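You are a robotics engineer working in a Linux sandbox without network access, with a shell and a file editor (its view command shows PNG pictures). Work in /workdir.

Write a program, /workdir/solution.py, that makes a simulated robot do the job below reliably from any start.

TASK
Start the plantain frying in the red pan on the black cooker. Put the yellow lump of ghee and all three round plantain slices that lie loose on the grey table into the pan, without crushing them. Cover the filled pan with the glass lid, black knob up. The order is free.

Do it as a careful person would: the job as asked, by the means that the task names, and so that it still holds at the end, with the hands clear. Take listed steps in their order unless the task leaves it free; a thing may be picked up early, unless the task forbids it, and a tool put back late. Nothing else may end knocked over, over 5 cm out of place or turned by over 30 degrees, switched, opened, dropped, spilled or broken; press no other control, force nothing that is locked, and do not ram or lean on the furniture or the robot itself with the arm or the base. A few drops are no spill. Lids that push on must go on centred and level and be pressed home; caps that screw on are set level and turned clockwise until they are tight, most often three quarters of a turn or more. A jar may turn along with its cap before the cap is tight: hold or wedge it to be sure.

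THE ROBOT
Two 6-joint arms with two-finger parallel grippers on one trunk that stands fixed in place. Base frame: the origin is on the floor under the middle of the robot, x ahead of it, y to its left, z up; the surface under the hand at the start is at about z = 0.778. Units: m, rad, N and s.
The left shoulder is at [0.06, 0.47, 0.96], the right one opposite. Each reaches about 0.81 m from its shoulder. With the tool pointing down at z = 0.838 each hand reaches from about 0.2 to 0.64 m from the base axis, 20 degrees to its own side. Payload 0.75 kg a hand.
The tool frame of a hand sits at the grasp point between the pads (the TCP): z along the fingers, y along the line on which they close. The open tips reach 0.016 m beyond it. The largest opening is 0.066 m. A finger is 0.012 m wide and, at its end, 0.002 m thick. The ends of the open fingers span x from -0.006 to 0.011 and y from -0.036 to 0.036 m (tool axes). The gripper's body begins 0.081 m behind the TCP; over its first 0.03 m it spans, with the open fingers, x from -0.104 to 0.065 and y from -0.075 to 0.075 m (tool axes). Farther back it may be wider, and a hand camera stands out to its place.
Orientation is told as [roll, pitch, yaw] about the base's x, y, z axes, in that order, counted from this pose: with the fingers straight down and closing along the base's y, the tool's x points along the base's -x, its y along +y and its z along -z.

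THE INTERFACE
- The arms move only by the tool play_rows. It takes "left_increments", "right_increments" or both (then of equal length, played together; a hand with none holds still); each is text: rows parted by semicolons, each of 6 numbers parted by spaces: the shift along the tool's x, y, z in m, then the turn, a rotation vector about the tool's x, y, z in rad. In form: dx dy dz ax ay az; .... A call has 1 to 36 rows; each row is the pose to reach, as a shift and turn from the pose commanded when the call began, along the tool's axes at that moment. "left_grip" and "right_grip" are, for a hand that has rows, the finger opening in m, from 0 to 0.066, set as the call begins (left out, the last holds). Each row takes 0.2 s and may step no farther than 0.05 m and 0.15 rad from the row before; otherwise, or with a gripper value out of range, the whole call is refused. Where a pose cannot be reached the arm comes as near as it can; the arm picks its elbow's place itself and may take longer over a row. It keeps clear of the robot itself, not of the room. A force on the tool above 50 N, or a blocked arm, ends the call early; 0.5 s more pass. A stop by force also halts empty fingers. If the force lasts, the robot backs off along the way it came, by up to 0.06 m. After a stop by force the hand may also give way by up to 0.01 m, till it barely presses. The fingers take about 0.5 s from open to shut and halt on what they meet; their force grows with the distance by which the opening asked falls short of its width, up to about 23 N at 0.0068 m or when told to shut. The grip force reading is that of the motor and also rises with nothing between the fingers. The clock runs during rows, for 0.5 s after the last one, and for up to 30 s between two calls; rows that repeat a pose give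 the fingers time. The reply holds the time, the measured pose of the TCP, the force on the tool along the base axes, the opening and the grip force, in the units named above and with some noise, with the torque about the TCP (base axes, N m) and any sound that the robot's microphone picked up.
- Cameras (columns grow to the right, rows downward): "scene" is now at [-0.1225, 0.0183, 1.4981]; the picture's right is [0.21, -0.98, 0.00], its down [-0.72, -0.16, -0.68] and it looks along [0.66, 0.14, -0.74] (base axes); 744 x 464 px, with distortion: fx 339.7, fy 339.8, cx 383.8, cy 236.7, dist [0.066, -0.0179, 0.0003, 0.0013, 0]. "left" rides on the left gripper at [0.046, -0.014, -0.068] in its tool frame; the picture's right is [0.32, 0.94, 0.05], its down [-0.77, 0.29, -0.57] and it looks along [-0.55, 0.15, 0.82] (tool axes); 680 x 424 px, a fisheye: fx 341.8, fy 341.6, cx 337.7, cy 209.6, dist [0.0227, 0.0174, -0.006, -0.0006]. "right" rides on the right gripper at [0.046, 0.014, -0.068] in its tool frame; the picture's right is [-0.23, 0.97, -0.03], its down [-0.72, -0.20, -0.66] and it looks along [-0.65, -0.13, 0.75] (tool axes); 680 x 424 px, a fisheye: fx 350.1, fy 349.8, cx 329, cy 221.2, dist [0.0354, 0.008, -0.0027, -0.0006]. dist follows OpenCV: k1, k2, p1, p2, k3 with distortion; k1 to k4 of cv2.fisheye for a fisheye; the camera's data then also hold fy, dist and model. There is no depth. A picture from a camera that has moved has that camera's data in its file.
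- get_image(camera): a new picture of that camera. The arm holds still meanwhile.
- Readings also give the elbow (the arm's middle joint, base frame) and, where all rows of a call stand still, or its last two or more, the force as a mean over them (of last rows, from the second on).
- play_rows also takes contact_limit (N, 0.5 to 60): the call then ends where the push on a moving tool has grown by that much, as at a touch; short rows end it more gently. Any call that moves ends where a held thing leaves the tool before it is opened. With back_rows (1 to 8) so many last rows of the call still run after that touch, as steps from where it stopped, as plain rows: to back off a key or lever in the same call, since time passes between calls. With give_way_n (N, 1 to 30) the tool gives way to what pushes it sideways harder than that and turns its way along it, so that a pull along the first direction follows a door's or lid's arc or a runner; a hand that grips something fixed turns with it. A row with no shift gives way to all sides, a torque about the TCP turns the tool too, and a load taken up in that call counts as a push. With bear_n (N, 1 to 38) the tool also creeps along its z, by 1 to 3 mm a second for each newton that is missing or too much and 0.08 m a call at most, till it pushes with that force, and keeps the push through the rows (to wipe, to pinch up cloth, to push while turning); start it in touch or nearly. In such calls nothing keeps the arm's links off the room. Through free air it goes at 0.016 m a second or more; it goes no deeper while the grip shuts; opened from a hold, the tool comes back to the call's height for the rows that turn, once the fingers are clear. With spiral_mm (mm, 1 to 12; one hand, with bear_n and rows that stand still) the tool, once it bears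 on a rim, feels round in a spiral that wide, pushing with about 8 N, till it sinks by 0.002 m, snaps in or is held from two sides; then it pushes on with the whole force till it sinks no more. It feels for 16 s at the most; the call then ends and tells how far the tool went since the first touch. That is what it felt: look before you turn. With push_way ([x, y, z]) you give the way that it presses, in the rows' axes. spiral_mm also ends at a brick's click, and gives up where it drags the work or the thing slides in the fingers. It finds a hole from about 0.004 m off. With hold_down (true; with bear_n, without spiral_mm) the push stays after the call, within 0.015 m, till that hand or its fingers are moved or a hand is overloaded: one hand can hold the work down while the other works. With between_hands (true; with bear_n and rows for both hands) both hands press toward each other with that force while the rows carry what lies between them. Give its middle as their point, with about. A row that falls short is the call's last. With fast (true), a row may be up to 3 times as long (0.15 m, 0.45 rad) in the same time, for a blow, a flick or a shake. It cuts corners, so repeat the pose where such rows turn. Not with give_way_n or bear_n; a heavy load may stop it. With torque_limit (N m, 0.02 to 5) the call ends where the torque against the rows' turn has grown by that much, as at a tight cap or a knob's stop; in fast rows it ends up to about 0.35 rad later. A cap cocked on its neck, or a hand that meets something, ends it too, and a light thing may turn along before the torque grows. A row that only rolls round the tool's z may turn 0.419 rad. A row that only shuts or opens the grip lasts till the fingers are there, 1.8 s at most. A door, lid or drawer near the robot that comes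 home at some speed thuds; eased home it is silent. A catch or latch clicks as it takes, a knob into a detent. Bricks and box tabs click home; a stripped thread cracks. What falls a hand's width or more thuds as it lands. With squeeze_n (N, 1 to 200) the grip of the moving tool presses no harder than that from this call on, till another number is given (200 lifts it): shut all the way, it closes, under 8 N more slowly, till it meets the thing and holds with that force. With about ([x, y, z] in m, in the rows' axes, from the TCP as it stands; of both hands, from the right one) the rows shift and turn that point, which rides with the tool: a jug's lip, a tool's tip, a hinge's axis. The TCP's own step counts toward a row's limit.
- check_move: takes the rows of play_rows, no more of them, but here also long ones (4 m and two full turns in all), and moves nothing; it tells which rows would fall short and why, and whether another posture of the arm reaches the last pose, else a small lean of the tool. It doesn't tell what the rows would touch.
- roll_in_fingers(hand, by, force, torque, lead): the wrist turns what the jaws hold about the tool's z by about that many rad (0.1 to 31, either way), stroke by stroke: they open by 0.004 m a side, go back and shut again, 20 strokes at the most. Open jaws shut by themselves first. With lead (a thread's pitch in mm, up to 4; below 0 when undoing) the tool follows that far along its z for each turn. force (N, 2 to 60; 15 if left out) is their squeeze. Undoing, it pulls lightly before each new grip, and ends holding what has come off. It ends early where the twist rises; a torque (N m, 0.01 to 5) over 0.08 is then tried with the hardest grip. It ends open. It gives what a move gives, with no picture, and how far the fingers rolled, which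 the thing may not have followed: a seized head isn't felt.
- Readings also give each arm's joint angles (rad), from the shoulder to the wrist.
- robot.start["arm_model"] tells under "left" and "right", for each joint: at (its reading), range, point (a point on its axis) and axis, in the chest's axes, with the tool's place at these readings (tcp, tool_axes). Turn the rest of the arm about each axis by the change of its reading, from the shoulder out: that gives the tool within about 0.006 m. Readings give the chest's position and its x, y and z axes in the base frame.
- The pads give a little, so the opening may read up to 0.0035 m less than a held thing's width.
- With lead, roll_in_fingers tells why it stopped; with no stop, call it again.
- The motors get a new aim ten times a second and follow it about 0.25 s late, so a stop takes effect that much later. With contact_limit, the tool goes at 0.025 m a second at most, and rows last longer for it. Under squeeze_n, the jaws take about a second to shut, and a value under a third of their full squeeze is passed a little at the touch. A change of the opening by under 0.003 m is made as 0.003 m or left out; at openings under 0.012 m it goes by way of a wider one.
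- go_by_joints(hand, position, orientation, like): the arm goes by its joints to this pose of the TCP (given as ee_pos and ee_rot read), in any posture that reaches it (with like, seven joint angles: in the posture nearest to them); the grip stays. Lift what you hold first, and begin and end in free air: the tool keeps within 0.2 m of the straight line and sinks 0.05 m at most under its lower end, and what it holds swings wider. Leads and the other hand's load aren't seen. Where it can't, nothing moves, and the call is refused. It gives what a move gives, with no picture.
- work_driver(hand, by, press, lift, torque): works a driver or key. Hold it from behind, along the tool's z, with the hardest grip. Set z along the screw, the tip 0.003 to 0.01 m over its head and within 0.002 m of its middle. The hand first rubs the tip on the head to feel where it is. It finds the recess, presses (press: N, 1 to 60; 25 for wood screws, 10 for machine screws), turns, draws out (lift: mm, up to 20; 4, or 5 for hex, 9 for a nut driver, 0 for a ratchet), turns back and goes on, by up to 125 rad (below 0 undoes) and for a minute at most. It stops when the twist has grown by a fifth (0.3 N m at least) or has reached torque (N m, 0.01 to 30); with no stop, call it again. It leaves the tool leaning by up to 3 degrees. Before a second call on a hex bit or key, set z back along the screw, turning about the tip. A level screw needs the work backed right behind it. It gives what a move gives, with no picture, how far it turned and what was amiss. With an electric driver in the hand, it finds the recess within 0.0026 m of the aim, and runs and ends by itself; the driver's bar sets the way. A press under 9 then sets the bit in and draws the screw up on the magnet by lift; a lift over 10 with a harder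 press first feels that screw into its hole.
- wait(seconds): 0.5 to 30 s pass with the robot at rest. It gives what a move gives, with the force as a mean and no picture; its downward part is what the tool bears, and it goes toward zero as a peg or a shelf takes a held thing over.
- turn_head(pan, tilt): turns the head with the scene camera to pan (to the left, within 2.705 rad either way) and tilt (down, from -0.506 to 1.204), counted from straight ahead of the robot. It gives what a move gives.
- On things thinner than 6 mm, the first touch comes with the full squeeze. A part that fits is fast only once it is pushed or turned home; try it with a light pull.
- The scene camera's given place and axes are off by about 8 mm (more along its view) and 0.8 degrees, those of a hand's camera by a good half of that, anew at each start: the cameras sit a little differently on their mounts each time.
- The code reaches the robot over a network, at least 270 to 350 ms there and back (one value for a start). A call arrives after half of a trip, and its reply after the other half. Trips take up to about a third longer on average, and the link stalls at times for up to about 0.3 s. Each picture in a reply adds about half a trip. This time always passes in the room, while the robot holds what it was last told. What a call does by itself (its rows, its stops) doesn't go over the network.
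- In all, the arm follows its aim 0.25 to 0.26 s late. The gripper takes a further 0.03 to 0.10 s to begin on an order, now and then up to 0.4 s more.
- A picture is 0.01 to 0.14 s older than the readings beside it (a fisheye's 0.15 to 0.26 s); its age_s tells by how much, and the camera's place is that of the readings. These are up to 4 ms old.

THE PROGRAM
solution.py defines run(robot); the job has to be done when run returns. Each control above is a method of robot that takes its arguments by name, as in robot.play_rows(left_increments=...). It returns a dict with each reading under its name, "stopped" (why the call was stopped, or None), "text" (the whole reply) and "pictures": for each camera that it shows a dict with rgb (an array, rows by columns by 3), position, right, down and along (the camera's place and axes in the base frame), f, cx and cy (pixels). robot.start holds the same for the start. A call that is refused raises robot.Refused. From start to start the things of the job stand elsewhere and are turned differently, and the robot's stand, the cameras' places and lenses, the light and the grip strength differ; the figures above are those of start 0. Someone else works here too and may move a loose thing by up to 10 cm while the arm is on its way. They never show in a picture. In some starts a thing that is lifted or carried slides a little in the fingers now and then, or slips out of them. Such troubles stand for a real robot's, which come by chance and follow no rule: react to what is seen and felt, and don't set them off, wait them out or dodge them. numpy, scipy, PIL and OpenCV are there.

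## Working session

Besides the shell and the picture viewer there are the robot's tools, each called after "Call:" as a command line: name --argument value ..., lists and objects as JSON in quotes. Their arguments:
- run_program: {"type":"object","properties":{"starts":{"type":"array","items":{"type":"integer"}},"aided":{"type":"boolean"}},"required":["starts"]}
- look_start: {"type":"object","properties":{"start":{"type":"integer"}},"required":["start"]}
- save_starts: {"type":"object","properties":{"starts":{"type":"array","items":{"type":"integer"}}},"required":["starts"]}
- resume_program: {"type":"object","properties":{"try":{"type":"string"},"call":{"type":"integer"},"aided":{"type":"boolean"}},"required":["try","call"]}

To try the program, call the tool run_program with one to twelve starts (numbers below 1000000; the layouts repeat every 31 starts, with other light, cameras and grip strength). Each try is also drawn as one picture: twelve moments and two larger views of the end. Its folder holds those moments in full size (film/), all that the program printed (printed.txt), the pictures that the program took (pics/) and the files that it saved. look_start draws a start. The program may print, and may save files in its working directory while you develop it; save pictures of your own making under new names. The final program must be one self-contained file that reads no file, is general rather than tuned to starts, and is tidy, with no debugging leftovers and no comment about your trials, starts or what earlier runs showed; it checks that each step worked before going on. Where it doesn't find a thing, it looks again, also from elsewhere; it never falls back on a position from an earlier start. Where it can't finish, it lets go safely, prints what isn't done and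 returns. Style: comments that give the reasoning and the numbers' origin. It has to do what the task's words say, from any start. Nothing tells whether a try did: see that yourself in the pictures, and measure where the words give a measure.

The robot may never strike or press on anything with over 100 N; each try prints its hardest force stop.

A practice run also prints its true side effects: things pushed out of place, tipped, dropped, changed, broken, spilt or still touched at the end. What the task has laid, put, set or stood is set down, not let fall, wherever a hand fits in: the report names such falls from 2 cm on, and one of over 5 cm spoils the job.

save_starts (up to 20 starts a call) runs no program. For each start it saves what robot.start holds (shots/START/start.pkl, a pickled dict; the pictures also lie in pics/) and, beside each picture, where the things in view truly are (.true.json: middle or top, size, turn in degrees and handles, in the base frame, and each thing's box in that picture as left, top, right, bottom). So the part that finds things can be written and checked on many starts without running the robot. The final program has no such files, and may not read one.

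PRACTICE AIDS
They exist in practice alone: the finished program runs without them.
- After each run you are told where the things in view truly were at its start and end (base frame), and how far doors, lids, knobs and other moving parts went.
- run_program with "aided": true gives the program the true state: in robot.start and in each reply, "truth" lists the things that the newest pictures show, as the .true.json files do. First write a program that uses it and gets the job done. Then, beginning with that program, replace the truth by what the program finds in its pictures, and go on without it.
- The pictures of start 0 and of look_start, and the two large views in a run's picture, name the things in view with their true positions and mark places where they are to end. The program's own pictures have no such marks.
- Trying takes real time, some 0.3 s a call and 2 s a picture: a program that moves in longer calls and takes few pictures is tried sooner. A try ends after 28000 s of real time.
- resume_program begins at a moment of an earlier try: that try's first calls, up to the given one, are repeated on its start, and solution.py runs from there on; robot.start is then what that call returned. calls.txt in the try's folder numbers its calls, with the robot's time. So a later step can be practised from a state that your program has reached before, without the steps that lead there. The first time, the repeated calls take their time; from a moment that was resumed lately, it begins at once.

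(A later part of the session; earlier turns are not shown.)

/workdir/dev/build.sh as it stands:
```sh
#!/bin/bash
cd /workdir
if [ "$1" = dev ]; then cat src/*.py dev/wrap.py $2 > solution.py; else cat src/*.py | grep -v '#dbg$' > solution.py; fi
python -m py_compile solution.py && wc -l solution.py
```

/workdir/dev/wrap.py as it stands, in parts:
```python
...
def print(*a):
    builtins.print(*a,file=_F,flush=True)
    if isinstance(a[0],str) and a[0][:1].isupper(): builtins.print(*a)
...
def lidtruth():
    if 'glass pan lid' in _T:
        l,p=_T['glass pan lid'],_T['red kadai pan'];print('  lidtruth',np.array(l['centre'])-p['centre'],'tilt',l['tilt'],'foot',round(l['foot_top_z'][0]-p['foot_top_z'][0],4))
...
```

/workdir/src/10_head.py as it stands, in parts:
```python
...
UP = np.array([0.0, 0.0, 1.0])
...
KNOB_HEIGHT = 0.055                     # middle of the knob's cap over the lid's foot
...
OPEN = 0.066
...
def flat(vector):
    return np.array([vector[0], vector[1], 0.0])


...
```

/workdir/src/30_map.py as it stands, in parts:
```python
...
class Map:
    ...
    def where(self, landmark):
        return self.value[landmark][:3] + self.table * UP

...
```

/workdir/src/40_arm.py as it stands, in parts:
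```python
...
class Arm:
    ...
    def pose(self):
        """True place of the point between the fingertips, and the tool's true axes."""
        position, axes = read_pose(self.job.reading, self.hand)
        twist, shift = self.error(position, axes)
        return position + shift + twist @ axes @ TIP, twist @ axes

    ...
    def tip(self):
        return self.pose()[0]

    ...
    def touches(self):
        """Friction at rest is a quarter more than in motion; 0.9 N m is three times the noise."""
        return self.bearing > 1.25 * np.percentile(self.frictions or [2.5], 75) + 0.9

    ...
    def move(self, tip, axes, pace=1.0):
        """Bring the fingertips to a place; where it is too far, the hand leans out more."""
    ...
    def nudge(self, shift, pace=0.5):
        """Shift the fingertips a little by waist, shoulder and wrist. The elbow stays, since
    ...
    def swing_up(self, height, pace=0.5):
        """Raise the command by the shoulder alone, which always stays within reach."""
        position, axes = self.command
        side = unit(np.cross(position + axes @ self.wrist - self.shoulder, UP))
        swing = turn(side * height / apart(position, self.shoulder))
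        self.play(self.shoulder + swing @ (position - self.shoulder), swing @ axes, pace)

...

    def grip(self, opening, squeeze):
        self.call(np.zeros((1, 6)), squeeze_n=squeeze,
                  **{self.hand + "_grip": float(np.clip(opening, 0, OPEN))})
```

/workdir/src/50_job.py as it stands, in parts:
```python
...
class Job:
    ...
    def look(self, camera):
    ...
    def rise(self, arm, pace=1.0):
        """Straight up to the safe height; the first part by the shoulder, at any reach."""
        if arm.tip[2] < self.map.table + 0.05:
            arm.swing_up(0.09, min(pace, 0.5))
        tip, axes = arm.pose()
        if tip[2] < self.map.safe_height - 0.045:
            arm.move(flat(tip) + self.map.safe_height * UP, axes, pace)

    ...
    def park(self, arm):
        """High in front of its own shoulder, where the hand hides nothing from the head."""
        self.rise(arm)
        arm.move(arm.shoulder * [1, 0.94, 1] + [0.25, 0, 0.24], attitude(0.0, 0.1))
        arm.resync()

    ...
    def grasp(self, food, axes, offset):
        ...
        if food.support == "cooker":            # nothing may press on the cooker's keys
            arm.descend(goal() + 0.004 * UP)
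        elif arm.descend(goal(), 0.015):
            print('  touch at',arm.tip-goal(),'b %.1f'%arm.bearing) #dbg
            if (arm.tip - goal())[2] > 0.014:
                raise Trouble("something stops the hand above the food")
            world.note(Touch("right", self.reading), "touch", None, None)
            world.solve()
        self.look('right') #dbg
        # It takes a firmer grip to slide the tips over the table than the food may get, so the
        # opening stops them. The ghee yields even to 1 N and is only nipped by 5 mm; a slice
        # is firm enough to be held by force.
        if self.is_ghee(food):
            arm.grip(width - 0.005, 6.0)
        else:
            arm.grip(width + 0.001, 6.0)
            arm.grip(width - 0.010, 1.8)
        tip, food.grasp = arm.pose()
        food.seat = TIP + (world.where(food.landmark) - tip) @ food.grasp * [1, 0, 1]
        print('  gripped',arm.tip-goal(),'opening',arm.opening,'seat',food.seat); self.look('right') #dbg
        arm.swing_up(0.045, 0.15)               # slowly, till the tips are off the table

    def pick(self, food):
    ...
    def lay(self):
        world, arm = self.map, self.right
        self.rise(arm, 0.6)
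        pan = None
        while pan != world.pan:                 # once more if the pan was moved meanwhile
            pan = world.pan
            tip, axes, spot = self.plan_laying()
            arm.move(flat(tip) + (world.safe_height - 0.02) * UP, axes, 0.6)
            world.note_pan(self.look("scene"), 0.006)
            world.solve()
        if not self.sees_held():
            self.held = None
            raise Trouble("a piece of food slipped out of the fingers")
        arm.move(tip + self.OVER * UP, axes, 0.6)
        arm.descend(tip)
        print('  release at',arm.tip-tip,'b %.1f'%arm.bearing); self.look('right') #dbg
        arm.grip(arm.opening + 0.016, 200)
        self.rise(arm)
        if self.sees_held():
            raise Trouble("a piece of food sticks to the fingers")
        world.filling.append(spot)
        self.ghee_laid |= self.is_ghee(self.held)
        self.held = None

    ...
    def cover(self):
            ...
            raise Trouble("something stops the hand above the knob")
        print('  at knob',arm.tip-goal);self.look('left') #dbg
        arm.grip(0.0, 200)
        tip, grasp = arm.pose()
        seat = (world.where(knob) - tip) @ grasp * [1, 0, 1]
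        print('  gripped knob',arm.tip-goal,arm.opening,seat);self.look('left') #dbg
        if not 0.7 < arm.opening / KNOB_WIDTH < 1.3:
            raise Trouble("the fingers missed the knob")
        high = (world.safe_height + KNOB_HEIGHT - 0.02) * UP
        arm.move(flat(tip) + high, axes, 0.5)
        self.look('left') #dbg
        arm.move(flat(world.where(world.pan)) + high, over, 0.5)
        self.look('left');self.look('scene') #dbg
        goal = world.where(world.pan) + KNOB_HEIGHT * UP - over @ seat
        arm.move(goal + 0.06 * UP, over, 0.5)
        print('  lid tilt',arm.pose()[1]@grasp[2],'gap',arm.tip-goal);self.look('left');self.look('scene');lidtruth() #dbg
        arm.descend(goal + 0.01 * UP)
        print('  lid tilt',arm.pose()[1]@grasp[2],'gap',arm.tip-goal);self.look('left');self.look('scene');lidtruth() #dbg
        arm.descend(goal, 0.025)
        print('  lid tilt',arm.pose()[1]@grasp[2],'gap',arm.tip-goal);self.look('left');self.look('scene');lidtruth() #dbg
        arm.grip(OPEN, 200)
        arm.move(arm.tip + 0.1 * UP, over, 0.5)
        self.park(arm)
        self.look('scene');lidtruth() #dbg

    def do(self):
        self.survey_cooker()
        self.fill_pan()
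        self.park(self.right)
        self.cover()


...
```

```bash
cd /workdir && grep -n -A14 -B8 'touch at' runs/012_start0/trace.txt | sed 's/  */ /g' | cut -c1-190 | head -120
```

```text
43- . 47.4 r 6 cmd [ 0.6 -0.3591 0.8463] err [-0.7 -0.3 -3.4] [-0.2 0.6 0.2] b 3.1 w 0.066 0.2 q [0.197, 0.707, 0.0, 1.236, 0.016, 1.044, -0.01] None
44- [pic 10 call 32 right]
45- food shift [0. 0. 0.] matched 1 of 4
46- report hover table -2.2 corner [ 4.6 -2.4 -2.5] pan [ 8.5 1.6 -3. ] [ 8.2 -4.3 -4. ] [ 7.7 -3.5 -1.6] [ 7.1 -5.5 -1.5] [ 7. -4.5 -1.1]
47- width 0.0384 ghee False
48- . 49.3 r 2 cmd [ 0.6083 -0.3624 0.8277] err [-7.2 1. -8.8] [-0.2 1.6 0.1] b 2.6 w 0.066 0.1 q [0.194, 0.759, 0.0, 1.223, 0.017, 1.023, -0.014] None
49- . 50.5 r 2 cmd [ 0.6156 -0.3635 0.809 ] err [-7.2 0.7 -8. ] [-0.3 1.8 0.2] b 2.7 w 0.066 0.1 q [0.188, 0.798, 0.0, 1.218, 0.017, 0.967, -0.019] None
50- . 51.6 r 1 cmd [ 0.6155 -0.3634 0.8011] err [-5.2 0.8 -4.5] [-0. 1.1 -0.2] b 4.5 w 0.066 0.0 q [0.188, 0.806, 0.0, 1.218, 0.017, 0.951, -0.014] None
51: touch at [0.0022 0.0002 0.0087] b 4.5
52- [pic 11 call 36 right]
53- . 58.0 r 1 cmd [ 0.6155 -0.3634 0.8011] err [-4.3 -2.9 -5. ] [-0.5 1. -0.2] b 3.9 w 0.0461 3.4 q [0.183, 0.806, 0.0, 1.216, 0.009, 0.951, -0.014] None
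54- . 63.9 r 1 cmd [ 0.6155 -0.3634 0.8011] err [-4.3 -2.9 -5. ] [-0.5 1. -0.2] b 4.1 w 0.046 3.2 q [0.183, 0.806, 0.0, 1.216, 0.009, 0.951, -0.014] None
55- gripped [ 0.0067 -0.0045 -0.0003] opening 0.046 seat [0.0089 0. 0.0088]
56- [pic 12 call 39 right]
57- . 67.5 r 11 cmd [ 0.6262 -0.3614 0.8466] err [ -8. -2.4 -30.4] [-0.7 3. -0. ] b -3.8 w 0.0288 0.1 q [0.185, 0.773, 0.0, 1.216, 0.014, 0.941, -0.017] None
58- . 69.0 r 3 cmd [ 0.6312 -0.3605 0.8767] err [ -7.9 -2.3 -32.6] [-0.8 3.7 -0.1] b -3.5 w 0.0288 0.1 q [0.185, 0.724, 0.0, 1.215, 0.014, 0.949, -0.017] None
59- [pic 13 call 42 right]
60- holds: share 0.00 opening 0.0288
61-Looking again: the fingers missed a piece of food.
62- . 71.8 r 7 cmd [ 0.637 -0.3594 0.9674] err [ -3.5 -0.8 -33.7] [-0.6 3.6 -0.1] b -3.8 w 0.0288 0.1 q [0.185, 0.565, 0.0, 1.22, 0.016, 0.946, -0.016] None
63- . 73.2 r 3 cmd [ 0.6346 -0.3591 1.0292] err [ -1.3 0.4 -16. ] [-0.2 1.2 0. ] b 1.0 w 0.0288 0.0 q [0.185, 0.557, 0.0, 0.965, 0.021, 1.234, -0.021] None
64- . 76.7 r 13 cmd [ 0.3234 -0.4389 1.2127] err [ 6.1 1.4 -10.8] [-0.1 1.7 0.5] b -2.9 w 0.0288 0.1 q [0.115, -0.251, 0.0, 1.354, 0.007, 1.936, 0.094] None
65- [pic 14 call 47 scene]
--
102- food shift [0. 0. 0.] matched 1 of 4
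103- report hover table 5.4 corner [-1.1 -3.2 4.6] pan [ 3.1 -1.2 4.1] [ 1.5 -5.7 3.7] [ 1.3 -4.5 5.9] [ 0.3 -6.5 6. ] [ 1.3 -4.5 6.1]
104- width 0.0374 ghee False
105- . 114.5 r 2 cmd [ 0.6024 -0.3705 0.8356] err [-3.5 0.2 -5.3] [ 0. 0.8 -0.1] b 3.1 w 0.0658 0.1 q [0.178, 0.738, 0.0, 1.22, 0.016, 1.061, -0.016] None
106- . 115.9 r 2 cmd [ 0.606 -0.371 0.8149] err [-5.4 0.5 -6.5] [-0.2 1.3 0.1] b 2.5 w 0.0658 0.2 q [0.176, 0.78, 0.0, 1.22, 0.016, 1.023, -0.016] None
107- . 116.9 r 1 cmd [ 0.6078 -0.3713 0.8072] err [-6.3 -0. -8.5] [-0.4 1.6 0.2] b 2.8 w 0.0658 0.0 q [0.176, 0.798, 0.0, 1.222, 0.012, 1.004, -0.017] None
108- . 118.0 r 1 cmd [ 0.6086 -0.3708 0.8042] err [-6.5 -0.3 -8.6] [-0.4 1.7 0.2] b 3.7 w 0.0657 0.1 q [0.176, 0.805, 0.0, 1.218, 0.012, 1.002, -0.016] None
109- . 119.1 r 1 cmd [ 0.6086 -0.3708 0.8012] err [-6.2 -0.3 -5.8] [-0.4 1.6 0. ] b 5.1 w 0.0657 0.0 q [0.176, 0.806, 0.0, 1.216, 0.012, 1.0, -0.014] None
110: touch at [ 0.0001 -0.0003 -0.0003] b 5.1
111- [pic 21 call 75 right]
112- . 122.4 r 1 cmd [ 0.6086 -0.3708 0.8012] err [-2. -5. -5.5] [-0.3 0.7 -0.4] b 3.7 w 0.0387 0.8 q [0.168, 0.806, 0.0, 1.216, 0.01, 0.984, -0.016] None
113- . 123.7 r 1 cmd [ 0.6086 -0.3708 0.8012] err [-2.3 -6. -5.5] [-0.4 0.8 -0.2] b 3.0 w 0.0354 1.5 q [0.166, 0.806, 0.0, 1.216, 0.01, 0.984, -0.021] None
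114- gripped [ 0.0043 -0.0067 0.0002] opening 0.0354 seat [0.0062 0. 0.0095]
115- [pic 22 call 78 right]
116- . 127.8 r 11 cmd [ 0.6194 -0.3689 0.8467] err [ -6.7 -2.4 -27.7] [-0.6 2.8 -0.3] b -3.7 w 0.0316 3.6 q [0.173, 0.766, 0.0, 1.215, 0.01, 0.983, -0.012] None
117- . 129.2 r 3 cmd [ 0.6245 -0.368 0.8768] err [ -7.4 -2.3 -32.3] [-0.7 3.6 -0. ] b -4.2 w 0.0316 3.9 q [0.175, 0.721, 0.0, 1.215, 0.012, 0.99, -0.014] None
118- [pic 23 call 81 right]
119- holds: share 0.89 opening 0.0316
120- . 132.0 r 7 cmd [ 0.6303 -0.3669 0.9675] err [ -2.9 -1.3 -34.2] [-0.8 3.6 0. ] b -4.7 w 0.032 2.9 q [0.175, 0.562, 0.0, 1.222, 0.012, 0.984, -0.016] None
121- . 133.7 r 4 cmd [ 0.6283 -0.3674 1.0285] err [-1.4 -0.3 -9.7] [-0.3 1.2 -0. ] b 2.2 w 0.032 3.2 q [0.175, 0.552, 0.0, 0.946, 0.014, 1.292, -0.021] None
122- easiest cost -1.00 room 0.0190
123- lay at [-0.022 -0.0381 0. ] swing 0.00 lean 0.10 tilt 0.01
124- . 139.4 r 24 cmd [ 0.3863 -0.0188 1.007 ] err [-0. -1.4 -9.5] [-0.9 0.6 -0.2] b 1.4 w 0.032 3.3 q [0.937, 0.686, 0.0, 0.747, 0.016, 1.597, -0.019] None
--
147- report hover table 5.2 corner [-1.4 -3.4 4.4] pan [ 2.9 -1.5 3.9] [ 1.1 -5.6 3.5] [ 0.9 -4.6 5.7] [ 0.1 -6.3 5.9]
148- width 0.0403 ghee False
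149- . 159.9 r 2 cmd [ 0.6263 -0.2903 0.8381] err [-5.2 -0.9 -8.4] [-0.4 1.1 0.2] b 1.5 w 0.066 0.1 q [0.305, 0.756, 0.0, 1.223, 0.017, 0.834, -0.014] None
150- . 161.2 r 2 cmd [ 0.6315 -0.2897 0.8193] err [-6.1 -0.8 -8.7] [-0.6 1.5 0. ] b 2.5 w 0.066 0.0 q [0.305, 0.794, 0.0, 1.22, 0.014, 0.789, -0.009] None
151- . 162.3 r 1 cmd [ 0.6323 -0.2898 0.8119] err [-6.5 -0.5 -8.5] [-0.6 1.5 0.1] b 2.4 w 0.066 0.1 q [0.305, 0.808, 0.0, 1.22, 0.014, 0.775, -0.012] None
152- . 163.4 r 1 cmd [ 0.6327 -0.2902 0.8089] err [-6.6 -0.2 -9.8] [-0.7 1.6 0.2] b 3.4 w 0.0659 0.0 q [0.304, 0.817, 0.0, 1.216, 0.014, 0.771, -0.012] None
153- . 164.4 r 1 cmd [ 0.6328 -0.2902 0.8059] err [-6. -0.2 -6.9] [-0.6 1.4 0.2] b 3.7 w 0.0659 0.1 q [0.304, 0.819, 0.0, 1.216, 0.014, 0.768, -0.012] None
154- . 165.4 r 1 cmd [ 0.6328 -0.2902 0.8029] err [-5.2 -0.2 -4.1] [-0.4 1.2 0. ] b 5.9 w 0.0658 0.0 q [0.304, 0.819, 0.0, 1.216, 0.016, 0.763, -0.01] None
155: touch at [0.0015 0.0004 0.0004] b 5.9
156- [pic 29 call 106 right]
157- . 168.8 r 1 cmd [ 0.6328 -0.2902 0.8029] err [-2.2 -8.2 -4. ] [-0.8 0.9 -0.3] b 6.0 w 0.0417 0.0 q [0.29, 0.82, 0.0, 1.216, 0.01, 0.759, -0.016] None
158- . 170.2 r 1 cmd [ 0.6328 -0.2902 0.8029] err [-2.8 -4.6 -4. ] [-0.7 0.8 0. ] b 5.1 w 0.033 1.2 q [0.297, 0.82, 0.0, 1.216, 0.01, 0.757, -0.016] None
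159- gripped [ 0.0043 -0.004 0.0002] opening 0.033 seat [0.007 0. 0.0107]
160- [pic 30 call 109 right]
161- . 173.8 r 11 cmd [ 0.6424 -0.2872 0.8483] err [ -8.5 -4. -35.7] [-1.2 3.4 -0.2] b -4.8 w 0.0329 1.3 q [0.298, 0.798, 0.0, 1.215, 0.014, 0.75, -0.012] None
162- . 175.4 r 3 cmd [ 0.6469 -0.2858 0.8784] err [ -6.7 -2.9 -33.9] [-1.1 3.3 0.1] b -3.8 w 0.0329 1.2 q [0.298, 0.745, 0.0, 1.215, 0.019, 0.754, -0.017] None
163- [pic 31 call 112 right]
164- holds: share 0.89 opening 0.0329
165- . 178.1 r 7 cmd [ 0.652 -0.2843 0.969 ] err [ -3. -1.6 -35.5] [-1.1 3.5 -0.2] b -4.4 w 0.0329 1.3 q [0.298, 0.597, 0.0, 1.22, 0.019, 0.752, -0.014] None
166- . 179.7 r 4 cmd [ 0.6496 -0.2848 1.0298] err [ -2. -1.5 -27.1] [-0.9 2.6 0.1] b -2.3 w 0.0329 1.7 q [0.298, 0.588, 0.0, 0.986, 0.016, 1.045, -0.014] None
167- easiest cost -0.42 room 0.0179
168- lay at [ 0.0381 -0.022 0. ] swing -0.40 lean 0.35 tilt 0.04
169- . 184.7 r 20 cmd [ 0.4451 -0.006 1.0087] err [ -0.4 -0.9 -10. ] [-1. 0.6 0.1] b 2.1 w 0.0328 1.2 q [0.913, 0.688, 0.0, 0.778, -0.11, 1.335, 0.356] None
--
193- width 0.0363 ghee False
194- . 205.5 r 3 cmd [ 0.681 -0.2534 0.8405] err [ -4.6 -2.1 -11.3] [-0.2 1.4 0.1] b 2.4 w 0.0659 0.2 q [0.33, 0.862, 0.0, 1.096, 0.026, 0.611, -0.021] None
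195- . 206.7 r 2 cmd [ 0.6857 -0.2518 0.8232] err [ -4.7 -3. -10.5] [-0.6 1.4 -0. ] b 2.4 w 0.0659 0.1 q [0.33, 0.897, 0.0, 1.093, 0.017, 0.559, -0.017] None
196- . 207.8 r 1 cmd [ 0.6856 -0.2509 0.8161] err [ -4.6 -3.9 -12.3] [-0.7 1.6 -0.1] b 2.7 w 0.0659 0.1 q [0.332, 0.913, 0.0, 1.091, 0.017, 0.548, -0.016] None
197- . 208.8 r 1 cmd [ 0.6855 -0.25 0.813 ] err [ -4.3 -3.7 -11.3] [-0.6 1.6 -0.1] b 3.4 w 0.0658 0.1 q [0.333, 0.92, 0.0, 1.089, 0.014, 0.543, -0.01] None
198- . 209.8 r 1 cmd [ 0.6855 -0.25 0.81 ] err [-3.2 -3. -8.2] [-0.5 1.2 -0.1] b 2.7 w 0.0658 0.0 q [0.333, 0.922, 0.0, 1.087, 0.014, 0.534, -0.01] None
199- . 210.9 r 1 cmd [ 0.6855 -0.25 0.8071] err [-2.2 -2.8 -5.3] [-0.4 0.8 -0.2] b 2.8 w 0.0658 0.2 q [0.333, 0.922, 0.0, 1.087, 0.014, 0.527, -0.01] None
200- . 212.0 r 1 cmd [ 0.6855 -0.25 0.8041] err [-2. -2.8 -2.5] [-0.3 0.8 -0.4] b 4.8 w 0.0658 0.1 q [0.333, 0.923, 0.0, 1.087, 0.012, 0.525, -0.007] None
201: touch at [0.0028 0.0013 0.0009] b 4.8
202- [pic 37 call 138 right]
203- . 218.4 r 1 cmd [ 0.6855 -0.25 0.8041] err [ 0.7 -9.5 -2.7] [-0.6 0.5 -0.4] b 4.7 w 0.0475 3.7 q [0.321, 0.923, 0.0, 1.089, 0.016, 0.52, -0.023] None
204- . 224.3 r 1 cmd [ 0.6855 -0.25 0.8041] err [ 0.7 -9.4 -2.7] [-0.6 0.5 -0.4] b 4.8 w 0.0474 3.2 q [0.321, 0.923, 0.0, 1.089, 0.016, 0.52, -0.023] None
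205- gripped [ 0.0062 -0.0052 -0. ] opening 0.0474 seat [0.0084 0. 0.0088]
206- [pic 38 call 141 right]
207- . 227.9 r 11 cmd [ 0.6941 -0.247 0.8494] err [ -8.8 -4.7 -40.9] [-1.1 3.8 -0.2] b -4.6 w 0.0285 2.4 q [0.333, 0.913, 0.0, 1.089, 0.021, 0.522, -0.016] None
208- . 229.6 r 3 cmd [ 0.6981 -0.2456 0.8795] err [ -6.4 -2.9 -38.1] [-1.2 3.4 0.1] b -4.3 w 0.0285 1.7 q [0.333, 0.864, 0.0, 1.089, 0.023, 0.518, -0.021] None
209- [pic 39 call 144 right]
210- holds: share 0.86 opening 0.0285
211- . 232.4 r 7 cmd [ 0.7025 -0.2441 0.9699] err [ -3.1 -1.7 -39.2] [-1.1 3.4 0.1] b -4.4 w 0.0284 1.1 q [0.333, 0.724, 0.0, 1.101, 0.024, 0.515, -0.019] None
212- . 234.1 r 4 cmd [ 0.6995 -0.2447 1.0306] err [ -1. 0.2 -33.3] [-0.9 2.8 0.1] b -2.8 w 0.0284 2.1 q [0.333, 0.709, 0.0, 0.881, 0.028, 0.799, -0.023] None
213- easiest cost -0.56 room 0.0180
214- lay at [0. 0.044 0. ] swing 0.00 lean 0.60 tilt 0.03
215- . 239.8 r 24 cmd [0.4037 0.0594 1.0107] err [ 0.4 -2.9 -10.1] [-1.2 0.5 -0.1] b 1.5 w 0.0284 1.6 q [0.998, 0.578, 0.0, 1.045, -0.021, 0.901, 0.049] None
--
238- width 0.0502 ghee True
239- . 259.8 r 2 cmd [ 0.6302 -0.2088 0.8364] err [ -5.2 -1.5 -10.9] [-0.4 1.1 0.2] b 1.8 w 0.066 0.0 q [0.429, 1.068, 0.0, 0.6, 0.005, 1.312, 0.049] None
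240- . 261.0 r 2 cmd [ 0.6354 -0.2074 0.8191] err [ -4.5 -1. -11.4] [-0.5 1.2 0.1] b 1.1 w 0.066 0.1 q [0.428, 1.114, 0.0, 0.572, 0.005, 1.281, 0.051] None
241- . 262.3 r 1 cmd [ 0.6348 -0.2079 0.8125] err [ -3.8 -0.3 -10.2] [-0.3 0.7 0.1] b 1.6 w 0.066 0.2 q [0.428, 1.117, 0.0, 0.585, 0.005, 1.265, 0.052] None
242- . 263.3 r 1 cmd [ 0.6341 -0.2086 0.8091] err [ -5.1 -0.7 -10.3] [-0.3 0.9 0.2] b 2.1 w 0.066 0.1 q [0.428, 1.119, 0.0, 0.59, 0.007, 1.267, 0.051] None
243- . 264.3 r 1 cmd [ 0.6341 -0.2086 0.8061] err [-4.9 -0.8 -9.3] [-0.3 1. 0.2] b 2.5 w 0.066 0.0 q [0.428, 1.126, 0.0, 0.586, 0.007, 1.267, 0.051] None
244- . 265.3 r 1 cmd [ 0.6341 -0.2086 0.8031] err [-4.7 -0.5 -6.5] [-0.3 0.9 0.2] b 3.7 w 0.066 0.1 q [0.428, 1.129, 0.0, 0.579, 0.007, 1.271, 0.051] None
245- . 266.4 r 1 cmd [ 0.6342 -0.2086 0.8001] err [-4.6 -0.4 -3.6] [-0.2 0.9 -0. ] b 5.1 w 0.066 0.0 q [0.428, 1.131, 0.0, 0.576, 0.007, 1.271, 0.054] None
246: touch at [-0.0008 -0.0001 -0.0001] b 5.1
247- [pic 45 call 169 right]
248- . 272.9 r 1 cmd [ 0.6342 -0.2086 0.8001] err [-2.8 -2.6 -4.1] [-0.6 0.8 -0.5] b 6.6 w 0.06 4.4 q [0.426, 1.138, 0.0, 0.564, -0.002, 1.278, 0.061] None
249- gripped [ 0.0013 -0.0026 -0.0006] opening 0.06 seat [0.0036 0. 0.0094]
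250- [pic 46 call 171 right]
251- . 276.6 r 11 cmd [ 0.6431 -0.2045 0.8455] err [ -6.8 -3.8 -36.1] [-1.5 3.3 -0.1] b -4.2 w 0.044 0.0 q [0.426, 1.131, 0.0, 0.536, 0.003, 1.286, 0.054] None
252- . 278.1 r 3 cmd [ 0.6473 -0.2026 0.8756] err [ -6.4 -4.5 -37.7] [-1.6 3.5 -0.2] b -4.3 w 0.044 0.1 q [0.424, 1.079, 0.0, 0.55, 0.002, 1.283, 0.054] None
253- [pic 47 call 174 right]
254- holds: share 0.41 opening 0.0440
255- . 280.7 r 7 cmd [ 0.6523 -0.2004 0.9662] err [ -2.9 -2.4 -35.6] [-1.6 3.3 -0.2] b -3.8 w 0.044 0.1 q [0.424, 0.922, 0.0, 0.574, 0.003, 1.271, 0.054] None
256- . 282.4 r 4 cmd [ 0.6472 -0.2036 1.0298] err [ 0.7 1.1 -38. ] [-1.5 3.3 0. ] b -4.9 w 0.044 0.1 q [0.426, 0.845, 0.0, 0.534, 0.003, 1.309, 0.054] None
257- easiest cost 2.44 room 0.0144
258- lay at [-0.0381 0.022 0. ] swing -0.60 lean 0.10 tilt 0.03
259- . 287.5 r 21 cmd [0.3661 0.0365 1.0082] err [ 1.7 -1.6 -9. ] [-1.2 0.4 0. ] b 1.0 w 0.044 0.1 q [1.042, 0.82, 0.0, 0.503, -0.056, 1.614, 0.672] None
260- [pic 48 call 178 scene]
```

```bash
cd /workdir && python - <<'E'
import re
p='src/40_arm.py';s=open(p).read()
s=s.replace('''    def grip(self, opening, squeeze):''','''    def ease_off(self):
        """From a touch, raise the command through the shoulder's friction till the tips just lift."""
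        level = self.tip[2]
        for _ in range(15):
            # The shoulder gives 4.5 mm for each N m; two thirds of that never overshoots.
            self.swing_up(np.clip(0.003 * (self.bearing + 3.5), 0.0025, 0.02))
            print('    ease %.1f b %.1f'%(1000*(self.tip[2]-level),self.bearing)) #dbg
            if self.tip[2] > level + 0.0007:
                return

    def grip(self, opening, squeeze):''')
open(p,'w').write(s)
p='src/50_job.py';s=open(p).read()
a=s.index("        self.look('right') #dbg\n        # It takes a firmer");b=s.index("        tip, food.grasp = arm.pose()")
s=s[:a]+'''            arm.ease_off()                      # tips that rest on the table don't slide
        print('  eased',arm.tip-goal());self.look('right') #dbg
        # A slice is firm enough to be held by a light force. The ghee yields even to that,
        # so the opening stops the fingers once they have nipped it.
        arm.grip(width - 0.010, 1.8)
'''+s[b:]
s=s.replace("        arm.swing_up(0.045, 0.15)               # slowly, till the tips are off the table\n","        arm.swing_up(0.015, 0.15)\n")
s=s.replace("""        arm.grip(arm.opening + 0.016, 200)
        self.rise(arm)""","""        arm.grip(arm.opening + 0.016, 200)
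        self.look('right');arm.swing_up(0.06);print('  lifted',arm.tip-tip);self.look('right') #dbg
        self.rise(arm)""")
a=s.index("        high = (world.safe_height + KNOB_HEIGHT - 0.02)");b=s.index("    def do(self):")
s=s[:a]+'''        high = (world.safe_height + KNOB_HEIGHT - 0.02) * UP
        arm.move(flat(tip) + high, axes, 0.5)
        arm.move(flat(world.where(world.pan)) + high, over, 0.5)
        goal = world.where(world.pan) + KNOB_HEIGHT * UP - over @ seat
        arm.move(goal + 0.05 * UP, over, 0.5)
        print('  lid tilt',arm.pose()[1]@grasp[2],'gap',arm.tip-goal);self.look('left');self.look('scene');lidtruth() #dbg
        lid_experiment(self,goal,grasp) #dbg
        arm.grip(OPEN, 200)
        arm.move(arm.tip + 0.1 * UP, over, 0.5)
        self.park(arm)
        self.look('scene');lidtruth() #dbg

'''+s[b:]
open(p,'w').write(s)
E
cat > dev/e2.py <<'E'
def lid_experiment(job,goal,grasp):
    arm=job.left
    def off():
        job.look('scene');lidtruth();l,p=_T['glass pan lid'],_T['red kadai pan']
        print('    knob-pan',np.array(l['handles'][0])-p['centre'],'b %.1f'%arm.bearing,'tilt',arm.pose()[1]@grasp[2],'gap',arm.tip-goal)
        return flat(np.array(l['centre'])-p['centre'])
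    for i in range(20):
        o=off()
        h=(arm.tip-goal)[2]
        arm.nudge(-o+min(-0.4*h,-0.003)*UP)
        if arm.touches(): break
    print('  touched');job.look('left')
    for i in range(3):
        arm.nudge(-off()-0.002*UP)
    off();job.look('left')
E
dev/build.sh dev dev/e2.py; python - <<'E'
import json,glob
t=json.load(open(sorted(glob.glob('/workdir/shots/0/pics/*scene*.true.json'))[0]))
t=t if isinstance(t,list) else t.get('things',t)
for x in t:
    if any(k in x['name'] for k in('lid','pan','ghee l')): print(x)
E
```

```text
1387 solution.py
{'name': 'ghee lump', 'centre': [0.621, -0.208, 0.786], 'corners': [[0.64, -0.209, 0.786], [0.622, -0.183, 0.786], [0.601, -0.216, 0.786], [0.62, -0.234, 0.786]], 'top_z': 0.794, 'box': [514, 225, 533, 235]}
{'name': 'red kadai pan', 'centre': [0.397, 0.009, 0.883], 'size': [0.326, 0.242, 0.092], 'yaw': -179.0, 'tilt': 0, 'foot_top_z': [0.838, 0.929], 'handles': [[0.551, 0.004, 0.919], [0.244, 0.013, 0.919]], 'box': [387, 197, 498, 311]}
{'name': 'glass pan lid', 'centre': [0.409, 0.426, 0.808], 'size': [0.248, 0.248, 0.061], 'yaw': -154.0, 'tilt': 0, 'foot_top_z': [0.778, 0.839], 'handles': [[0.409, 0.426, 0.832]], 'box': [235, 218, 329, 289]}
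```

Call:
run_program --starts '[0,1,2,5,7]' --aided true

```text
start 0: the program ran to its end; ended at 422 s after 296 calls; force stops 0; side effects: none; picture: runs/013_start0/film.png
truly, at the start (base frame, m): ghee lump middle [0.621, -0.208, 0.786]; red kadai pan middle [0.397, 0.009, 0.883], turned -179.0 degrees; plantain slice middle [0.618, -0.288, 0.783]; plantain slice middle [0.593, -0.358, 0.784]; plantain slice middle [0.676, -0.249, 0.783]; glass pan lid middle [0.409, 0.426, 0.808], turned -154.0 degrees; lock key middle [0.298, -0.19, 0.837], slid to -0.0 (shut 0.0, open 0.001); timer key middle [0.323, -0.192, 0.837], slid to -0.0 (shut 0.0, open 0.001); down key middle [0.346, -0.193, 0.837], slid to -0.0 (shut 0.0, open 0.001); induction cooker middle [0.405, -0.039, 0.808], turned -2.0 degrees; up key middle [0.46, -0.198, 0.837], slid to -0.0 (shut 0.0, open 0.001); menu key middle [0.484, -0.199, 0.837], slid to -0.0 (shut 0.0, open 0.001)
truly, at the end (base frame, m): red kadai pan middle [0.397, 0.009, 0.883], turned -179.0 degrees; glass pan lid middle [0.397, 0.008, 0.93], turned 119.0 degrees; induction cooker cord middle [0.434, 0.419, 0.804]; socket switch middle [0.42, 0.776, 0.968], turned to 8.0 degrees (shut -8.0, open 8.0); induction cooker plug middle [0.494, 0.771, 0.968], turned -2.0 degrees; down key middle [0.346, -0.193, 0.837], slid to -0.0 (shut 0.0, open 0.001); timer key middle [0.323, -0.192, 0.837], slid to -0.0 (shut 0.0, open 0.001); lock key middle [0.298, -0.19, 0.837], slid to -0.0 (shut 0.0, open 0.001)
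truly, parts that move: lock key slides from 0 (shut) to 1 (open) mm: -0 at the start, -0 to -0 on the way, -0 at the end; timer key slides from 0 (shut) to 1 (open) mm: -0 at the start, -0 to -0 on the way, -0 at the end; down key slides from 0 (shut) to 1 (open) mm: -0 at the start, -0 to -0 on the way, -0 at the end; up key slides from 0 (shut) to 1 (open) mm: -0 at the start, -0 to -0 on the way, -0 at the end; menu key slides from 0 (shut) to 1 (open) mm: -0 at the start, -0 to -0 on the way, -0 at the end; power key slides from 0 (shut) to 1 (open) mm: -0 at the start, -0 to -0 on the way, -0 at the end; socket switch turns from -8 (shut) to 8 (open) degrees: 8 at the start, 8 to 8 on the way, 8 at the end; kitchen scale tare button slides from 0 (shut) to 2 (open) mm: -0 at the start, -0 to -0 on the way, -0 at the end
Looking again: the fingers missed a piece of food.
Looking again: a piece of food slipped out of the fingers.

start 1: the program ran to its end; ended at 287 s after 204 calls; force stops 0; side effects: kadai lid was dropped, not set down; picture: runs/013_start1/film.png
truly, at the start (base frame, m): ghee lump middle [0.637, -0.2, 0.797]; red kadai pan middle [0.383, -0.04, 0.894], turned 4.0 degrees; plantain slice middle [0.638, -0.279, 0.794]; plantain slice middle [0.616, -0.351, 0.795]; plantain slice middle [0.694, -0.237, 0.794]; glass pan lid middle [0.497, 0.324, 0.819], turned 77.0 degrees; lock key middle [0.313, -0.199, 0.848], slid to -0.0 (shut 0.0, open 0.001); timer key middle [0.338, -0.198, 0.848], slid to -0.0 (shut 0.0, open 0.001); down key middle [0.361, -0.198, 0.848], slid to -0.0 (shut 0.0, open 0.001); up key middle [0.475, -0.197, 0.848], slid to -0.0 (shut 0.0, open 0.001); menu key middle [0.499, -0.197, 0.848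], slid to -0.0 (shut 0.0, open 0.001); induction cooker middle [0.412, -0.042, 0.819], turned 1.0 degrees; power key middle [0.525, -0.197, 0.848], slid to -0.0 (shut 0.0, open 0.001)
truly, at the end (base frame, m): red kadai pan middle [0.383, -0.04, 0.894], turned 4.0 degrees; plantain slice middle [0.36, 0.0, 0.858]; plantain slice middle [0.381, -0.086, 0.859]; plantain slice middle [0.418, -0.016, 0.858]; glass pan lid middle [0.497, 0.324, 0.819], turned 78.0 degrees; induction cooker cord middle [0.337, 0.42, 0.816]; lock key middle [0.313, -0.199, 0.848], slid to -0.0 (shut 0.0, open 0.001); timer key middle [0.338, -0.198, 0.848], slid to -0.0 (shut 0.0, open 0.001); down key middle [0.361, -0.198, 0.848], slid to -0.0 (shut 0.0, open 0.001); induction cooker middle [0.412, -0.042, 0.819], turned 1.0 degrees
truly, parts that move: lock key slides from 0 (shut) to 1 (open) mm: -0 at the start, -0 to -0 on the way, -0 at the end; timer key slides from 0 (shut) to 1 (open) mm: -0 at the start, -0 to -0 on the way, -0 at the end; down key slides from 0 (shut) to 1 (open) mm: -0 at the start, -0 to -0 on the way, -0 at the end; up key slides from 0 (shut) to 1 (open) mm: -0 at the start, -0 to -0 on the way, -0 at the end; menu key slides from 0 (shut) to 1 (open) mm: -0 at the start, -0 to -0 on the way, -0 at the end; power key slides from 0 (shut) to 1 (open) mm: -0 at the start, -0 to -0 on the way, -0 at the end; socket switch turns from -8 (shut) to 8 (open) degrees: 8 at the start, 8 to 8 on the way, 8 at the end
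Crash Traceback (most recent call last):
  File "solution.py", line 1370, in run
    try: _run(_Robot(robot))
         ~~~~^^^^^^^^^^^^^^^
  File "solution.py", line 1330, in run
    Job(robot).do()
    ~~~~~~~~~~~~~^^
  File "solution.py", line 1326, in do
    self.cover()
    ~~~~~~~~~~^^
  File "solution.py", line 1312, in cover
    arm.move(flat(world.where(world.pan)) + high, over, 0.5)
    ~~~~~~~~^^^^^^^^^^^^^^^^^^^^^^^^^^^^^^^^^^^^^^^^^^^^^^^^
  File "solution.py", line 682, in move
    return self.play(position - shift, twist.T @ true_axes, pace)
           ~~~~~~~~~^^^^^^^^^^^^^^^^^^^^^^^^^^^^^^^^^^^^^^^^^^^^^
  File "solution.py", line 662, in play
    self.call(ease[:, None] * whole)
    ~~~~~~~~~^^^^^^^^^^^^^^^^^^^^^^^
  File "solution.py", line 647, in call
    raise Trouble(f"the {self.hand} arm halted: {self.job.reading['stopped'] or 'short'}")
<run_path>.Trouble: the left arm halted: stopped in row 4 (left hand): the held thing left the tool; the commanded pose is now the measured one

start 2: the program ran to its end; ended at 434 s after 308 calls; force stops 0; side effects: none; picture: runs/013_start2/film.png
truly, at the start (base frame, m): ghee lump middle [0.621, -0.127, 0.795]; red kadai pan middle [0.383, 0.035, 0.892], turned -33.0 degrees; plantain slice middle [0.625, -0.207, 0.792]; plantain slice middle [0.606, -0.279, 0.793]; plantain slice middle [0.68, -0.162, 0.792]; glass pan lid middle [0.342, 0.489, 0.817], turned 108.0 degrees; lock key middle [0.297, -0.139, 0.846], slid to -0.0 (shut 0.0, open 0.001); timer key middle [0.322, -0.138, 0.846], slid to -0.0 (shut 0.0, open 0.001); down key middle [0.345, -0.137, 0.846], slid to -0.0 (shut 0.0, open 0.001); up key middle [0.459, -0.131, 0.846], slid to -0.0 (shut 0.0, open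 0.001); induction cooker middle [0.39, 0.021, 0.817], turned 3.0 degrees; menu key middle [0.483, -0.13, 0.846], slid to -0.0 (shut 0.0, open 0.001); power key middle [0.509, -0.129, 0.846], slid to -0.0 (shut 0.0, open 0.001)
truly, at the end (base frame, m): red kadai pan middle [0.383, 0.035, 0.892], turned -33.0 degrees; glass pan lid middle [0.384, 0.034, 0.939], turned 51.0 degrees; induction cooker cord middle [0.367, 0.478, 0.812]
truly, parts that move: lock key slides from 0 (shut) to 1 (open) mm: -0 at the start, -0 to -0 on the way, -0 at the end; timer key slides from 0 (shut) to 1 (open) mm: -0 at the start, -0 to -0 on the way, -0 at the end; down key slides from 0 (shut) to 1 (open) mm: -0 at the start, -0 to -0 on the way, -0 at the end; up key slides from 0 (shut) to 1 (open) mm: -0 at the start, -0 to -0 on the way, -0 at the end; menu key slides from 0 (shut) to 1 (open) mm: -0 at the start, -0 to -0 on the way, -0 at the end; power key slides from 0 (shut) to 1 (open) mm: -0 at the start, -0 to -0 on the way, -0 at the end; socket switch turns from -8 (shut) to 8 (open) degrees: 8 at the start, 8 to 8 on the way, 8 at the end; kitchen scale tare button slides from 0 (shut) to 2 (open) mm: -0 at the start, -0 to -0 on the way, -0 at the end
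Looking again: the fingers missed a piece of food.
Looking again: the fingers missed a piece of food.

start 5: the program ran to its end; ended at 332 s after 242 calls; force stops 0; side effects: ghee on the floor; picture: runs/013_start5/film.png
truly, at the start (base frame, m): ghee lump middle [0.638, -0.208, 0.78]; red kadai pan middle [0.403, -0.011, 0.877], turned -14.0 degrees; plantain slice middle [0.638, -0.288, 0.776]; plantain slice middle [0.616, -0.359, 0.778]; plantain slice middle [0.695, -0.246, 0.776]; glass pan lid middle [0.485, 0.448, 0.802], turned -159.0 degrees; lock key middle [0.314, -0.204, 0.83], slid to -0.0 (shut 0.0, open 0.001); timer key middle [0.339, -0.204, 0.83], slid to -0.0 (shut 0.0, open 0.001); down key middle [0.362, -0.204, 0.83], slid to -0.0 (shut 0.0, open 0.001); induction cooker middle [0.415, -0.048, 0.801], turned 0.0 degrees; up key middle [0.476, -0.204, 0.83], slid to -0.0 (shut 0.0, open 0.001)
truly, at the end (base frame, m): ghee lump middle [0.109, -0.282, -0.001]; red kadai pan middle [0.403, -0.011, 0.877], turned -14.0 degrees; glass pan lid middle [0.404, -0.013, 0.923], turned 109.0 degrees; socket switch middle [0.394, 0.767, 0.961], turned to 8.0 degrees (shut -8.0, open 8.0); induction cooker plug middle [0.468, 0.765, 0.961], turned 0.0 degrees; induction cooker cord middle [0.48, 0.41, 0.797]; lock key middle [0.314, -0.204, 0.83], slid to -0.0 (shut 0.0, open 0.001); timer key middle [0.339, -0.204, 0.83], slid to -0.0 (shut 0.0, open 0.001); down key middle [0.362, -0.204, 0.83], slid to -0.0 (shut 0.0, open 0.001)
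truly, parts that move: lock key slides from 0 (shut) to 1 (open) mm: -0 at the start, -0 to -0 on the way, -0 at the end; timer key slides from 0 (shut) to 1 (open) mm: -0 at the start, -0 to -0 on the way, -0 at the end; down key slides from 0 (shut) to 1 (open) mm: -0 at the start, -0 to -0 on the way, -0 at the end; up key slides from 0 (shut) to 1 (open) mm: -0 at the start, -0 to -0 on the way, -0 at the end; socket switch turns from -8 (shut) to 8 (open) degrees: 8 at the start, 8 to 8 on the way, 8 at the end; power key slides from 0 (shut) to 1 (open) mm: -0 at the start, -0 to -0 on the way, -0 at the end; menu key slides from 0 (shut) to 1 (open) mm: -0 at the start, -0 to -0 on the way, -0 at the end; kitchen scale tare button slides from 0 (shut) to 2 (open) mm: -0 at the start, -0 to -0 on the way, -0 at the end
Looking again: the right arm halted: stopped in row 1 (right hand): the held thing left the tool; the commanded pose is now the measured one.

start 7: the program ran to its end; ended at 325 s after 242 calls; force stops 0; side effects: none; picture: runs/013_start7/film.png
truly, at the start (base frame, m): ghee lump middle [0.616, -0.198, 0.783]; red kadai pan middle [0.419, -0.061, 0.88], turned -124.0 degrees; plantain slice middle [0.611, -0.278, 0.78]; plantain slice middle [0.583, -0.347, 0.781]; plantain slice middle [0.67, -0.24, 0.78]; glass pan lid middle [0.418, 0.404, 0.805], turned -139.0 degrees; lock key middle [0.293, -0.171, 0.834], slid to -0.0 (shut 0.0, open 0.001); timer key middle [0.318, -0.173, 0.834], slid to -0.0 (shut 0.0, open 0.001); down key middle [0.341, -0.174, 0.834], slid to -0.0 (shut 0.0, open 0.001); up key middle [0.455, -0.183, 0.834], slid to -0.0 (shut 0.0, open 0.001); menu key middle [0.479, -0.184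, 0.834], slid to -0.0 (shut 0.0, open 0.001); induction cooker middle [0.405, -0.023, 0.805], turned -4.0 degrees; power key middle [0.505, -0.186, 0.834], slid to -0.0 (shut 0.0, open 0.001)
truly, at the end (base frame, m): red kadai pan middle [0.419, -0.061, 0.88], turned -124.0 degrees; glass pan lid middle [0.419, -0.061, 0.927], turned 117.0 degrees; induction cooker cord middle [0.457, 0.435, 0.801]; socket switch middle [0.443, 0.792, 0.965], turned to 8.0 degrees (shut -8.0, open 8.0)
truly, parts that move: lock key slides from 0 (shut) to 1 (open) mm: -0 at the start, -0 to -0 on the way, -0 at the end; timer key slides from 0 (shut) to 1 (open) mm: -0 at the start, -0 to -0 on the way, -0 at the end; down key slides from 0 (shut) to 1 (open) mm: -0 at the start, -0 to -0 on the way, -0 at the end; up key slides from 0 (shut) to 1 (open) mm: -0 at the start, -0 to -0 on the way, -0 at the end; menu key slides from 0 (shut) to 1 (open) mm: -0 at the start, -0 to -0 on the way, -0 at the end; power key slides from 0 (shut) to 1 (open) mm: -0 at the start, -0 to -0 on the way, -0 at the end; socket switch turns from -8 (shut) to 8 (open) degrees: 8 at the start, 8 to 8 on the way, 8 at the end
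```

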